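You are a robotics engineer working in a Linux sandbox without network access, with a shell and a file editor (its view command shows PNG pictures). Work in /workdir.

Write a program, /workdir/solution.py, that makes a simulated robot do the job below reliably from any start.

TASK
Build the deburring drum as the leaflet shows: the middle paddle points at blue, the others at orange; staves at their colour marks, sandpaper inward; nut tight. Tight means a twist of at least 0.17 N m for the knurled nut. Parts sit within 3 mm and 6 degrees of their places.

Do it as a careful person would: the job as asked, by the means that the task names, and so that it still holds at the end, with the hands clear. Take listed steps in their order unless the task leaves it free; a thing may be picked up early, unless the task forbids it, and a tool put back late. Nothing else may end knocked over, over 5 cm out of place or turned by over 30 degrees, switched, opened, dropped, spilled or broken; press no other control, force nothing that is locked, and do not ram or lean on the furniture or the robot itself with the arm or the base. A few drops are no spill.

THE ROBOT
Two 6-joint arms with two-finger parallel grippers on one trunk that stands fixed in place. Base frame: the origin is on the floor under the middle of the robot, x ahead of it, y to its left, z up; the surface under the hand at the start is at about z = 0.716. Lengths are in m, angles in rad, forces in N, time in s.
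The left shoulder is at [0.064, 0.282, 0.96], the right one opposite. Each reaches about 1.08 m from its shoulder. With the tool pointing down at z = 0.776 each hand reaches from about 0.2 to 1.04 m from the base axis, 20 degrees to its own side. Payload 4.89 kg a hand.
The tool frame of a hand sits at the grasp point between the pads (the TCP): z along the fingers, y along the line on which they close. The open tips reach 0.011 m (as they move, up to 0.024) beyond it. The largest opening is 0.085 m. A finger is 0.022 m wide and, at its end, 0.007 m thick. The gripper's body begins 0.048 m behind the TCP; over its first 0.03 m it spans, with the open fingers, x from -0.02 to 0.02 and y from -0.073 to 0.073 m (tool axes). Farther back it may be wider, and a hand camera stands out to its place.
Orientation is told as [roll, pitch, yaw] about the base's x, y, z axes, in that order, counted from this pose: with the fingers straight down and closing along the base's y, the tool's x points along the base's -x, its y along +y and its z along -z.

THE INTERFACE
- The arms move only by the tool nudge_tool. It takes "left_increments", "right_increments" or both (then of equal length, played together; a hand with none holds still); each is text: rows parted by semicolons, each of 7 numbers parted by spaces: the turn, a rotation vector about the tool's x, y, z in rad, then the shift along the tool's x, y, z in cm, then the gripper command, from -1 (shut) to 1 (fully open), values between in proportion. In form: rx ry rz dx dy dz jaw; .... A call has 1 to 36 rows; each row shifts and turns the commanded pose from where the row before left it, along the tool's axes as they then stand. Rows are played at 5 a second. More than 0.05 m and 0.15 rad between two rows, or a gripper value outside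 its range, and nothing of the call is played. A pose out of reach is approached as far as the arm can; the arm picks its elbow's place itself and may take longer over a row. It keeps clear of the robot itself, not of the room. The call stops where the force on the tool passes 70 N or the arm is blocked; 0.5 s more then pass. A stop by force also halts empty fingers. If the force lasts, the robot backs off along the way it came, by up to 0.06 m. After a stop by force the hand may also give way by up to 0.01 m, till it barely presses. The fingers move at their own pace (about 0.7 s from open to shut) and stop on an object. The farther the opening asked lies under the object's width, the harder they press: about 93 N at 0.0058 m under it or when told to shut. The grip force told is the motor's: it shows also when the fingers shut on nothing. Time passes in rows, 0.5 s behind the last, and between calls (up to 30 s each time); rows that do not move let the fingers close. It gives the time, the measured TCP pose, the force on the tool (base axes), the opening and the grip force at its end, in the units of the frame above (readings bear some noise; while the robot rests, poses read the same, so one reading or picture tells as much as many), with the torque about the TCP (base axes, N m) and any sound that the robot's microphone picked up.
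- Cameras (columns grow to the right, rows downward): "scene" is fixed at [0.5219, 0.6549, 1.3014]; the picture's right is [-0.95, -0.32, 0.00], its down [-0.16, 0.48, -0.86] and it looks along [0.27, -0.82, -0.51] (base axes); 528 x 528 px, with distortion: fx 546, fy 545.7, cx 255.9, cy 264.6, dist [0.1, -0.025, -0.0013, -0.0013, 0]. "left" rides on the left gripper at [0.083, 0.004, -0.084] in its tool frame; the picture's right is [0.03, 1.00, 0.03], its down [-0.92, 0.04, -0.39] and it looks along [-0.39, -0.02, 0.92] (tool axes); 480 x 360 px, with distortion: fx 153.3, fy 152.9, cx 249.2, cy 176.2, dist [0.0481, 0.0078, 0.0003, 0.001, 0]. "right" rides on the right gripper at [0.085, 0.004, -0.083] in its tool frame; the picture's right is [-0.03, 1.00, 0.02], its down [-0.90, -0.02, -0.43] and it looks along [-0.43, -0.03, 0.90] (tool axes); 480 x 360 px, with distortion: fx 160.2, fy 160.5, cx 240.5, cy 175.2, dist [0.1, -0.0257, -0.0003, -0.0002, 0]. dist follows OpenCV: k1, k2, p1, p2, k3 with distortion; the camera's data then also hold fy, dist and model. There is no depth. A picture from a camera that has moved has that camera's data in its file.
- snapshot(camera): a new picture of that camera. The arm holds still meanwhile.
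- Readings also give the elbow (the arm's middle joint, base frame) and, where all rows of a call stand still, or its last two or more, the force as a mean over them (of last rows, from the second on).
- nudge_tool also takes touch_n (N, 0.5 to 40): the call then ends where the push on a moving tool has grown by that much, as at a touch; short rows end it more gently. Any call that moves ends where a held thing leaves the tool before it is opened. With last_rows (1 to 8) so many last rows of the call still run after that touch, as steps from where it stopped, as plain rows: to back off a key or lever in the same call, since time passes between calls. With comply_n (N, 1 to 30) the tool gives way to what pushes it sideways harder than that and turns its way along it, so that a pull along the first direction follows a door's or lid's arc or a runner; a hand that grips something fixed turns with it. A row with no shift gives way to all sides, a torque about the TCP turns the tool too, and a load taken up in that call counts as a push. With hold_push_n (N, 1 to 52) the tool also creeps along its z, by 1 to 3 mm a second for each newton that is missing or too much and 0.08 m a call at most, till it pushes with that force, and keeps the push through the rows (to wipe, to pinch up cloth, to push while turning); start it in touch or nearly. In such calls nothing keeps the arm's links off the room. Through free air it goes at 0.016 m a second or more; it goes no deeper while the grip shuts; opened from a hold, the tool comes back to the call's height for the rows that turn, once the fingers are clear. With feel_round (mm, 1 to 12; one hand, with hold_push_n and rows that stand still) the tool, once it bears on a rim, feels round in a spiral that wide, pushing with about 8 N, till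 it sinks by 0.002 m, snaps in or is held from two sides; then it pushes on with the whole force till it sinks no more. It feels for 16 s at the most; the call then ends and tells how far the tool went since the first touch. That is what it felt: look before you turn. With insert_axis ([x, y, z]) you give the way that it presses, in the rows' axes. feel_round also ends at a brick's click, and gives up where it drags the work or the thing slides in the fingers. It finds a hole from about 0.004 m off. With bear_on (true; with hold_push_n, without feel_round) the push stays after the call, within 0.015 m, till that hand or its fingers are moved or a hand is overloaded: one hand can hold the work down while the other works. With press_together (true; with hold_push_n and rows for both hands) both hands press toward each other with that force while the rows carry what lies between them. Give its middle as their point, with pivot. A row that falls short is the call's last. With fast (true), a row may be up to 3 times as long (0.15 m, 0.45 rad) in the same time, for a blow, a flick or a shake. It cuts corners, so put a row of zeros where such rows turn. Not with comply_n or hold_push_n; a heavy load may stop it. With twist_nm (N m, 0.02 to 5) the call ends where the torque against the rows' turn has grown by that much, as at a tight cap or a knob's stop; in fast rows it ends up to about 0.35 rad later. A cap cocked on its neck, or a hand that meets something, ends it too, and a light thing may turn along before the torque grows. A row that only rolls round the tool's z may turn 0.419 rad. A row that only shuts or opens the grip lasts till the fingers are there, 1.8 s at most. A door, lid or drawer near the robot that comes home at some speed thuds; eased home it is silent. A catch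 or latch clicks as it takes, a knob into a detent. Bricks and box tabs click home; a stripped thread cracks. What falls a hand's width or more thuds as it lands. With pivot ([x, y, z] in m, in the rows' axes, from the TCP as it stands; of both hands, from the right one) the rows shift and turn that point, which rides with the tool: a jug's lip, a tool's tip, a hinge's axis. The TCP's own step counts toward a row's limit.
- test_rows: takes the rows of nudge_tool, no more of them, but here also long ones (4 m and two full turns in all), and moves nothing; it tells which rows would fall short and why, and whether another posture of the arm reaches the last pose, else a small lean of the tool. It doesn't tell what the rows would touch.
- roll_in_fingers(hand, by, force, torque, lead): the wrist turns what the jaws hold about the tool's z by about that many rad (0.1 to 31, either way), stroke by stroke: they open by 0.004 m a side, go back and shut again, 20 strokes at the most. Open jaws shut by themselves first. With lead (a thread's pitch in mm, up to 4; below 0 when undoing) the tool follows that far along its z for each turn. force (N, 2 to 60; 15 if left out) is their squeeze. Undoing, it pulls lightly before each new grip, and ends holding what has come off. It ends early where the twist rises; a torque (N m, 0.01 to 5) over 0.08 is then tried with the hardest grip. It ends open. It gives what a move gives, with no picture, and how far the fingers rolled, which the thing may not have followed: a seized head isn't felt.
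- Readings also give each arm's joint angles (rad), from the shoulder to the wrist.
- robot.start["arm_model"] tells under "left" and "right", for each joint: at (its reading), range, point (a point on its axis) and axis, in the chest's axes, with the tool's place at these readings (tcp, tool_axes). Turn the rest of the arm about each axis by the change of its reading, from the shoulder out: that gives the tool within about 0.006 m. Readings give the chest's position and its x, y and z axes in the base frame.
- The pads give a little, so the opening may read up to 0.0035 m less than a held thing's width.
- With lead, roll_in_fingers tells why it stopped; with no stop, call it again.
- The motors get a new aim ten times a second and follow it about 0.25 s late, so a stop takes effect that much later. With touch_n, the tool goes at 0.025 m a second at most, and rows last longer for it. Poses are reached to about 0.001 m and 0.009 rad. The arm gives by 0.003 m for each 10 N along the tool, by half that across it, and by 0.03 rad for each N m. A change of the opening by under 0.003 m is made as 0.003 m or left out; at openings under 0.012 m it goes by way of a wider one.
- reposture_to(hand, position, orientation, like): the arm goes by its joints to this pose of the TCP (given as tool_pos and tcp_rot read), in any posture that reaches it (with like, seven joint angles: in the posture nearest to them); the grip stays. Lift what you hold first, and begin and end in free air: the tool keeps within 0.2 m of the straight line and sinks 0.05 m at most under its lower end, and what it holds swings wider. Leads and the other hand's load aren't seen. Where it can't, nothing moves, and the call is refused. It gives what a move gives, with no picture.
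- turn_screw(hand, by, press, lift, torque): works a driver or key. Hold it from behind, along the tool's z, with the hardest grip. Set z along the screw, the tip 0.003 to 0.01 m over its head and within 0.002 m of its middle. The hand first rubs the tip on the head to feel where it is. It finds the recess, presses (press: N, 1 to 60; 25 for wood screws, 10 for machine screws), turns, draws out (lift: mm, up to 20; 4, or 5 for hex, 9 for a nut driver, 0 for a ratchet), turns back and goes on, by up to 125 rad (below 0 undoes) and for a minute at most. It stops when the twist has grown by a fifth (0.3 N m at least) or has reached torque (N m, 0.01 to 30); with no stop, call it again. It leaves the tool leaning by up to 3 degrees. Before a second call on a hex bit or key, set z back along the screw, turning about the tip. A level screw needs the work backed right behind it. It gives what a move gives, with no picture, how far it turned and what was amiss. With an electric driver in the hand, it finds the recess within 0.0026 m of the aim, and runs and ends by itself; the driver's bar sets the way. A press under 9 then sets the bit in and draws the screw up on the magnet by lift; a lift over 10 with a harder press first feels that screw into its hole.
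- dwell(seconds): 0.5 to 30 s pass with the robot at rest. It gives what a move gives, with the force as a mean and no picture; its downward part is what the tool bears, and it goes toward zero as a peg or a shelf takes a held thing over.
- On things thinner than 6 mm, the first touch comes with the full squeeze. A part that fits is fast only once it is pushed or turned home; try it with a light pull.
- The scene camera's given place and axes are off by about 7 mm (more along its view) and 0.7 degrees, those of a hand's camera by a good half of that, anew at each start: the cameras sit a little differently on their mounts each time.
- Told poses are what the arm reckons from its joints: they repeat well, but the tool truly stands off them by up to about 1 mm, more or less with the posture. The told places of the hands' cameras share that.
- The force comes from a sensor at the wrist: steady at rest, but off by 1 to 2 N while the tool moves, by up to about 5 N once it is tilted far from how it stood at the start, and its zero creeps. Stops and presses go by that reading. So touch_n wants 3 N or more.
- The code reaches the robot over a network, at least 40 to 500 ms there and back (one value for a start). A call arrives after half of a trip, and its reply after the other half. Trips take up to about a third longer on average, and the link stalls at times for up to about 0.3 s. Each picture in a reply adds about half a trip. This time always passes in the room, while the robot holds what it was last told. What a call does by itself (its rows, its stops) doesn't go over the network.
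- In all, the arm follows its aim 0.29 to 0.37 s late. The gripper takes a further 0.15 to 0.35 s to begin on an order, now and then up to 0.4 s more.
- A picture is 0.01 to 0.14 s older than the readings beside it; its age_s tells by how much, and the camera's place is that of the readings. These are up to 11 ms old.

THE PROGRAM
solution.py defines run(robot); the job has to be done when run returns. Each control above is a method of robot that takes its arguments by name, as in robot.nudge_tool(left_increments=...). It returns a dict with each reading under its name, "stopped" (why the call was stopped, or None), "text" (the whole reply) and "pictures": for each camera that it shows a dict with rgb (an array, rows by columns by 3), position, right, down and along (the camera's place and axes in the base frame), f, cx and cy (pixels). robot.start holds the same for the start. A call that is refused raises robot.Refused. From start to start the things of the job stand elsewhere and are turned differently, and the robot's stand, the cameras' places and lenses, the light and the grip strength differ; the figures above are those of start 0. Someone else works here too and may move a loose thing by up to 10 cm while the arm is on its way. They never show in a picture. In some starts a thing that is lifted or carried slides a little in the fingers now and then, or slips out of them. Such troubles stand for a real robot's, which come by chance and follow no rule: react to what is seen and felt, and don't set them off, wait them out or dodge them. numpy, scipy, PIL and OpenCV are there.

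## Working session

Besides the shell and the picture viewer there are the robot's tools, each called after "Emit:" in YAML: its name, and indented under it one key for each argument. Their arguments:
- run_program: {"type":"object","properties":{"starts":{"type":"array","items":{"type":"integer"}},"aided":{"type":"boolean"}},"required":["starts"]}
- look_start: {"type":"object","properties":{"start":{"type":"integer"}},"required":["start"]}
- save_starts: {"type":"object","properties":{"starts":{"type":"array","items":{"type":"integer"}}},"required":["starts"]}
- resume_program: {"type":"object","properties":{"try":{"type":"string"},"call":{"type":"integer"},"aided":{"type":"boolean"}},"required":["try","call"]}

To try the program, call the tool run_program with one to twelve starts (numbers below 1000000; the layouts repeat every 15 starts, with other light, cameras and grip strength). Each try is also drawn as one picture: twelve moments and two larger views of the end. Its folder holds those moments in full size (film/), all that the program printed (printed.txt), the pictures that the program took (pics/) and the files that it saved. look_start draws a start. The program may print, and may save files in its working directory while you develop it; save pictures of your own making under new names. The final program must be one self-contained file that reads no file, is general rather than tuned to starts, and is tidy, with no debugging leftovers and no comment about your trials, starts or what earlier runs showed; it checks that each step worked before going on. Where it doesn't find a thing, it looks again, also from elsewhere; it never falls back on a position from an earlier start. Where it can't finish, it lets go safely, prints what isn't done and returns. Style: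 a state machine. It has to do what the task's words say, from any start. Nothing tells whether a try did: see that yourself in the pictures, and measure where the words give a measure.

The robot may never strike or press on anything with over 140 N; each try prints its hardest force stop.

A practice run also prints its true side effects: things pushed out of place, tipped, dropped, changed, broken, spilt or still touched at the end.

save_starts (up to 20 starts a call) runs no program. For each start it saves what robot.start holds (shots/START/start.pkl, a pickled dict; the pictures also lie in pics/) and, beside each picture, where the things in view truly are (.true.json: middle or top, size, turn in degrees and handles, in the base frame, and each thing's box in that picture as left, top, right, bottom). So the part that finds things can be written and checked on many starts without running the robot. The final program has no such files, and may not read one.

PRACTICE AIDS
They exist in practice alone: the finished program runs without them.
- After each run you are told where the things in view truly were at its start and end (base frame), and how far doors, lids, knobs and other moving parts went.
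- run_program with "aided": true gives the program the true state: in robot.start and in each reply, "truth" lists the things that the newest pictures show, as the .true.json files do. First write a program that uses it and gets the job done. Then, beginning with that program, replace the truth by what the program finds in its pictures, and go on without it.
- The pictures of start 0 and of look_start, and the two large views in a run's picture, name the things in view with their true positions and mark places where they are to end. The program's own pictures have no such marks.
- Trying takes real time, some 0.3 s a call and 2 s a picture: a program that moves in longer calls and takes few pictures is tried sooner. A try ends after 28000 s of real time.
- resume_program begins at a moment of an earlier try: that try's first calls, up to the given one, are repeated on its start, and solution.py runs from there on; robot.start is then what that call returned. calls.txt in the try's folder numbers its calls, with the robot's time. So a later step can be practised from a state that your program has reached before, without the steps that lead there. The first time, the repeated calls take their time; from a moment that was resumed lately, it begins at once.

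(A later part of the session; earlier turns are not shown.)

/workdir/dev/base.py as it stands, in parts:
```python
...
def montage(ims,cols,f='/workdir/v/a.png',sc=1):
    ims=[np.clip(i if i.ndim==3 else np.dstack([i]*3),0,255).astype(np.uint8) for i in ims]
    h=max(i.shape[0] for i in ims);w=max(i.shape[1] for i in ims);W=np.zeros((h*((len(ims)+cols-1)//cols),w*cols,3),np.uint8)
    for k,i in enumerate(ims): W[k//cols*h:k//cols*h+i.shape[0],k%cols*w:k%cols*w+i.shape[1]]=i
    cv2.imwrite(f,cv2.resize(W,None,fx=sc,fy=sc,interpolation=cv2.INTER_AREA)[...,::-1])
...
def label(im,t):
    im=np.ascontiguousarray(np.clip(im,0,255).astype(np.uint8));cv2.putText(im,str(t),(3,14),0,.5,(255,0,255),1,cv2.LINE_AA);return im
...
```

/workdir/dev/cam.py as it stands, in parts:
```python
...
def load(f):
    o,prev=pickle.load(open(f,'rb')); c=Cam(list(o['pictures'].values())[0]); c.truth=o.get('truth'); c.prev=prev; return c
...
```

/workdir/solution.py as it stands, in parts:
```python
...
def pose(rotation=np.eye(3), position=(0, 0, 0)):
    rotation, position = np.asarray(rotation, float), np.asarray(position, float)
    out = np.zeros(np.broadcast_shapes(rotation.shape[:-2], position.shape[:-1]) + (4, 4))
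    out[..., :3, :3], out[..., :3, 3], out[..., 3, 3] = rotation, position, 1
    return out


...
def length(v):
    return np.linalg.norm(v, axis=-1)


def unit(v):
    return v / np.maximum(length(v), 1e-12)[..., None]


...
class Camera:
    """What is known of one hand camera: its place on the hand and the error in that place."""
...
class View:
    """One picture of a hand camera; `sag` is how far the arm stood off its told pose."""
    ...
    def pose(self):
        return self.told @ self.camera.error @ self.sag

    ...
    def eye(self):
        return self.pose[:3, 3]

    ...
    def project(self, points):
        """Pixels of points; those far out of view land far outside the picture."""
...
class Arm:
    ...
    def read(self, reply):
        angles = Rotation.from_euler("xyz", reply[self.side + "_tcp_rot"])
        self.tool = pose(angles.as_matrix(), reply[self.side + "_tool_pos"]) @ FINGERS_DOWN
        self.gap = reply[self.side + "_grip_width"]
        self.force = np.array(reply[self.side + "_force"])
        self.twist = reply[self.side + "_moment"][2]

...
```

View /tmp/verify048.png

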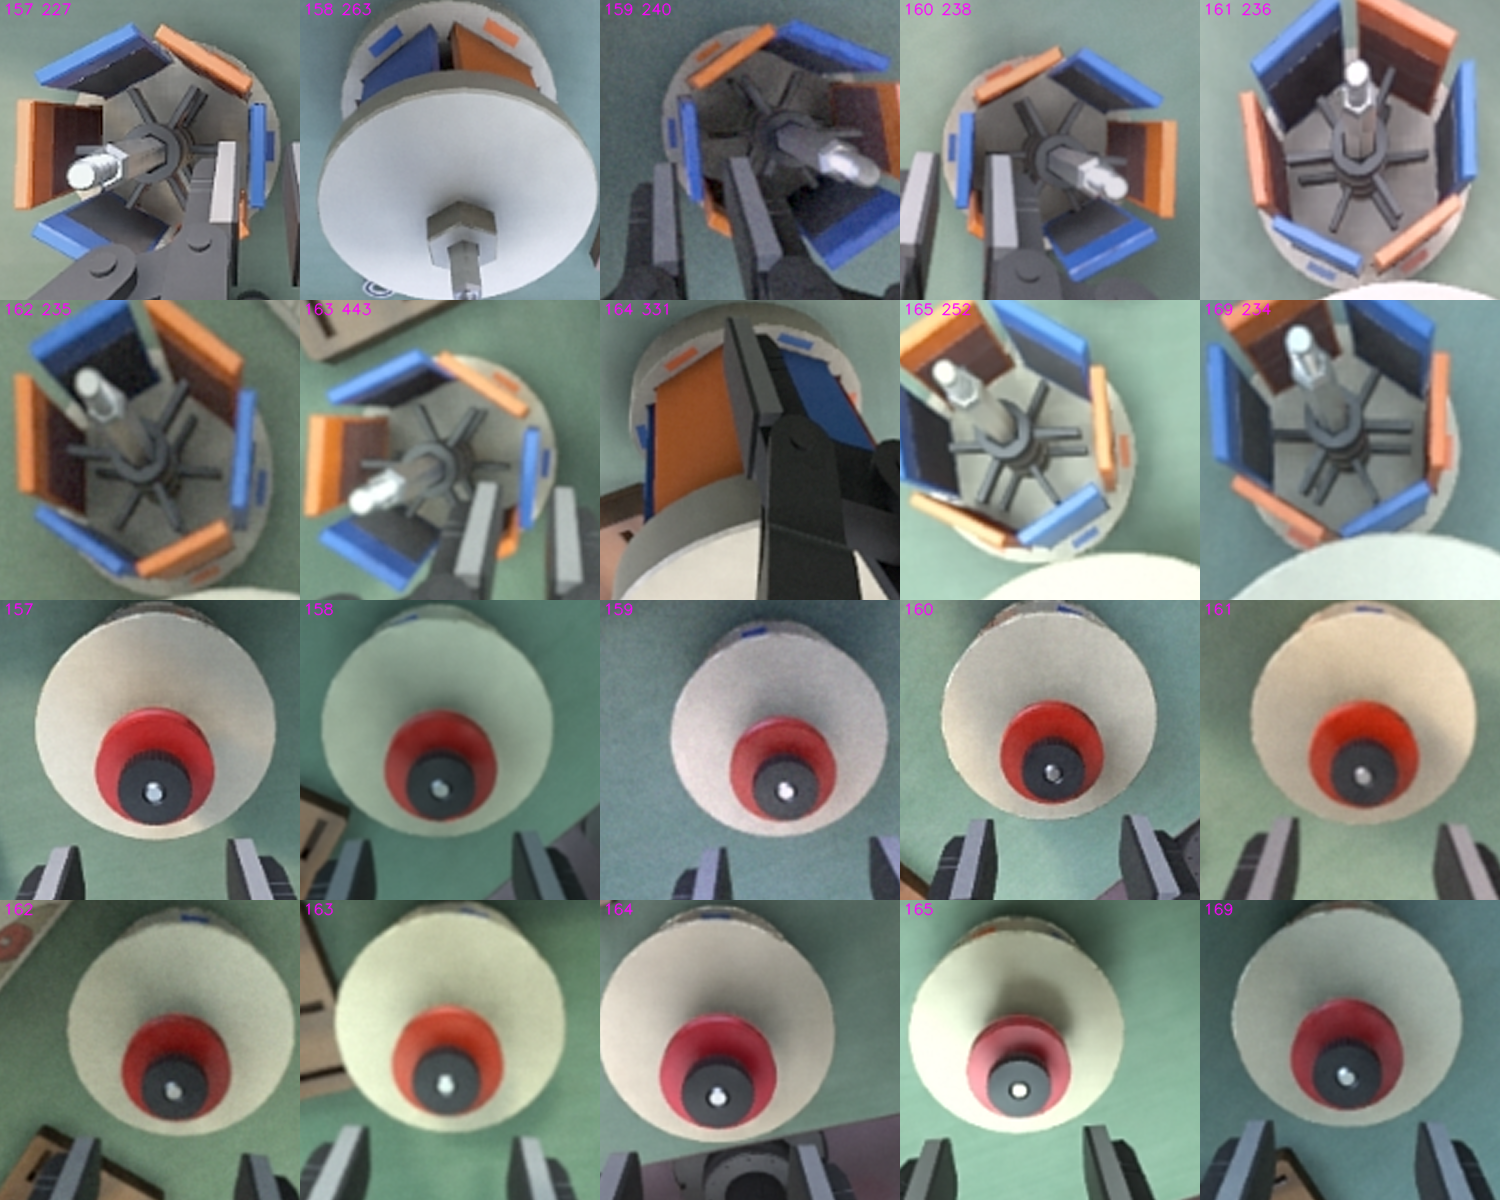

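View /tmp/verify050.png

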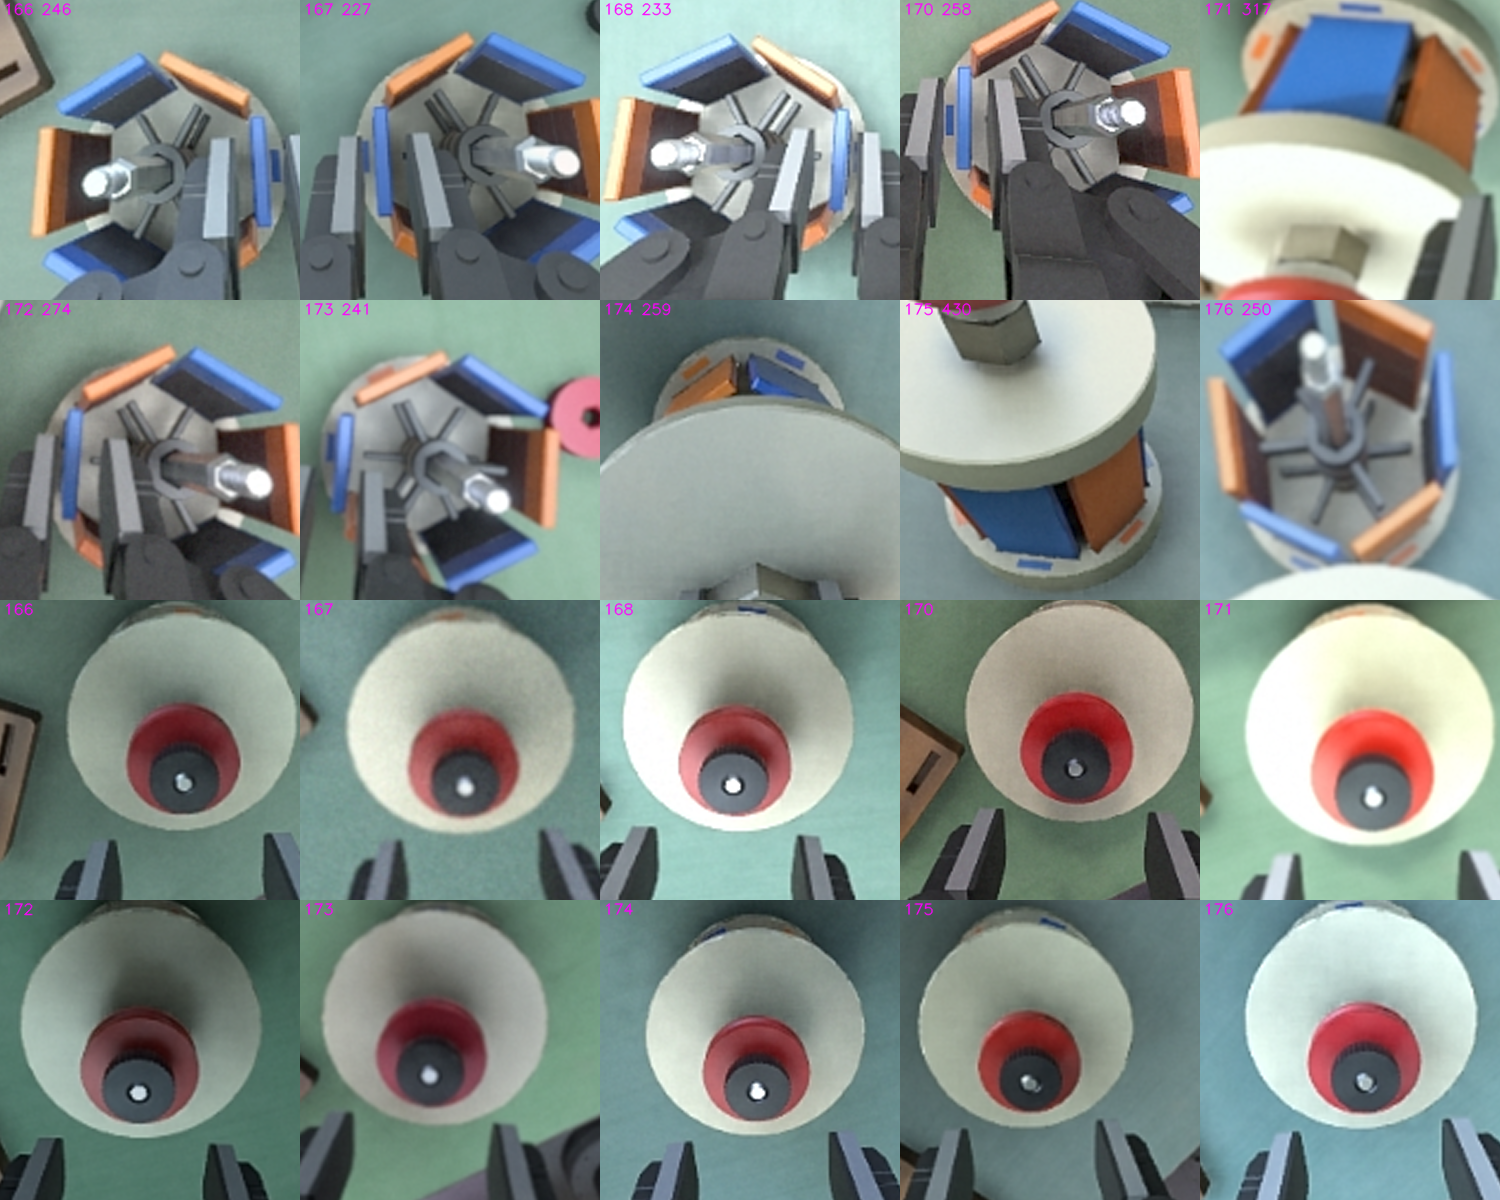

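```bash
cd /workdir && export OMP_NUM_THREADS=1 OPENBLAS_NUM_THREADS=1 && cat > dev/verify3.py <<'E'
exec(open('/workdir/dev/base.py').read())
A=[]
for d in ['048_start158','048_start164','050_start171','050_start174','050_start175']:
    V=[];s=d.split('start')[-1]
    for f in sorted(glob.glob('/workdir/runs/'+d+'/pics/*.png')):
        if 'scene' in f: continue
        p=json.load(open(f[:-4]+'.json'));p['rgb']=cv2.imread(f)[...,::-1];v=View(p,Camera(p,np.eye(4)),.03);v.raw=p['rgb'];v.n=f.split('/')[-1][:3];V.append(v)
    def crop(v,c,r):
        c=np.array(c);u=v.project(c);h=r*v.focal[0]/length(v.eye-c);M=np.array([[150/h,0,150-u[0]*150/h],[0,150/h,150-u[1]*150/h]])
        return cv2.warpAffine(v.raw,M,(300,300),flags=cv2.INTER_CUBIC)
    l=V[-1];c=l.eye+.084*unit(l.pose[:3,2]*(1,1,0))-(0,0,.084+.055+.023+.144-.05)
    def ok(v):
        if length(v.eye-c)>.3 or (c-v.eye)@v.pose[:3,2]<.08 or length(v.project(c)-v.middle)>110 or unit(v.eye-c)[2]<.9: return 0
        i=crop(v,c,.06).astype(float);return ((i[...,2]>1.5*i[...,0]+10)&(i[...,2]>1.25*i[...,1])).mean()>.02 and (i.min(2)<170)[100:200,100:200].mean()>.7
    W=[v for v in V if ok(v)][-3:];W=[W[0]]*(3-len(W))+W
    A.append([label(255*(crop(v,c,.085)/255.)**.75,f'{s} {v.n}') for v in W])
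montage([a[k] for k in range(3) for a in A],5,'/tmp/m.png')
E
python dev/verify3.py; for r in 048 050; do for d in runs/${r}_start*; do echo "$d: $(grep -v 'drum is built' $d/printed.txt | tr '\n' '|')"; done; done
cmp solution.py runs/050_start166/solution.py && echo identical; grep -nE "DBG|dbg|open\(|pickle|truth|imwrite|\.save\(" solution.py; sed -n 1,40p solution.py; tail -5 solution.py; python -m pyflakes solution.py 2>&1 | head
```

```text
runs/048_start157: GRASP: the fingers did not close on the bearing|
runs/048_start158: 
runs/048_start159: 
runs/048_start160: APPROACH: the nut is not where it was|
runs/048_start161: 
runs/048_start162: 
runs/048_start163: CARRY: stopped in row 20 (left hand): the held thing left the tool|INSERT: the orange stave does not come to rest in its seat|INSERT: the orange stave does not come to rest in its seat|GRASP: stopped in row 8 (right hand): the held thing left the tool|CARRY: stopped in row 8 (right hand): the held thing left the tool|
runs/048_start164: CALIBRATE: too few pictures show the base where it was|
runs/048_start165: GRASP: the fingers did not close on the paddle|
runs/048_start169: 
runs/050_start166: 
runs/050_start167: 
runs/050_start168: 
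runs/050_start170: GRASP: the fingers did not close on the paddle|
runs/050_start171: CARRY: stopped in row 11 (right hand): the held thing left the tool|
runs/050_start172: FIND: not found: rack, pulley, paddle, paddle|GRASP: stopped in row 8 (right hand): the held thing left the tool|
runs/050_start173: 
runs/050_start174: 
runs/050_start175: GRASP: stopped in row 8 (left hand): the held thing left the tool|GRASP: stopped in row 8 (left hand): the held thing left the tool|GRASP: the fingers did not close on the end disc|CARRY: stopped in row 9 (left hand): the held thing left the tool|
runs/050_start176: GRASP: the fingers did not close on the paddle|
identical
"""Builds the deburring drum with two arms and their hand cameras.

Lengths are in metres unless a name says mm; a pose is a 4 x 4 matrix in the base frame.
"""
import copy
import dataclasses
import enum
import functools
import itertools

import cv2
import numpy as np
from scipy.ndimage import gaussian_filter
from scipy.optimize import linear_sum_assignment
from scipy.spatial.transform import Rotation, Slerp

MM = 0.001
DEG = np.pi / 180
UP = np.array([0.0, 0.0, 1.0])
SIDES = ("left", "right")


class Trouble(Exception):
    """A step did not work; the state machine looks again and retries."""


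# ---------------------------------------------------------------- geometry

def pose(rotation=np.eye(3), position=(0, 0, 0)):
    rotation, position = np.asarray(rotation, float), np.asarray(position, float)
    out = np.zeros(np.broadcast_shapes(rotation.shape[:-2], position.shape[:-1]) + (4, 4))
    out[..., :3, :3], out[..., :3, 3], out[..., 3, 3] = rotation, position, 1
    return out


def vector(x=0.0, y=0.0, z=0.0):
    return np.stack(np.broadcast_arrays(x, y, z), -1).astype(float)


def shift(x=0.0, y=0.0, z=0.0):
            print("Not done: " + "; ".join(faults) + "." if faults else "The drum is built and its nut is tight.")


def run(robot):
    Job(robot).run()
python3.13: No module named pyflakes
```

View /tmp/m.png

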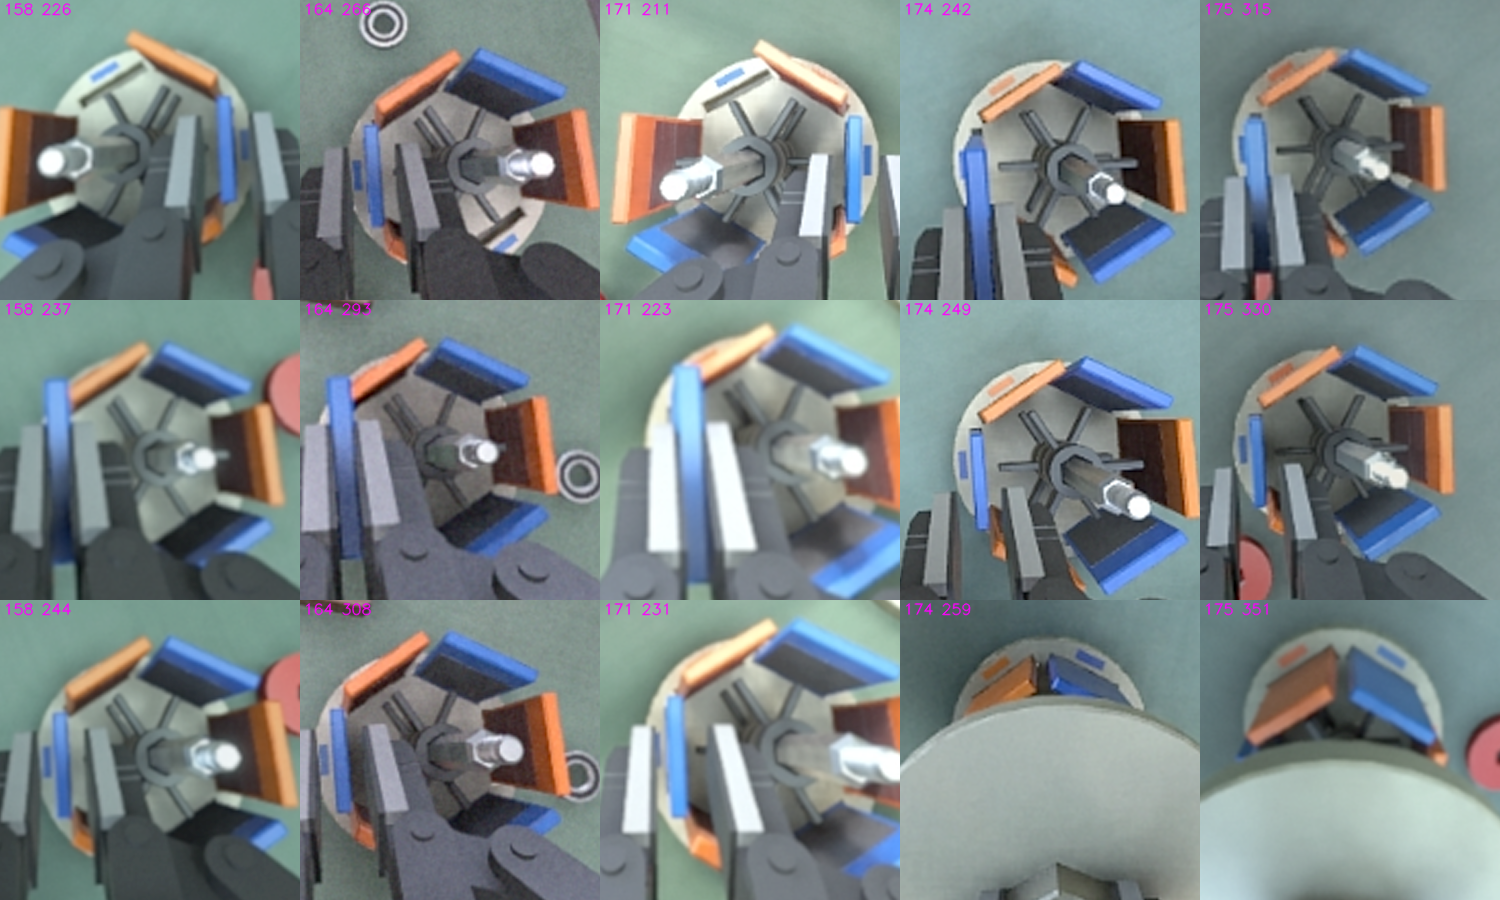

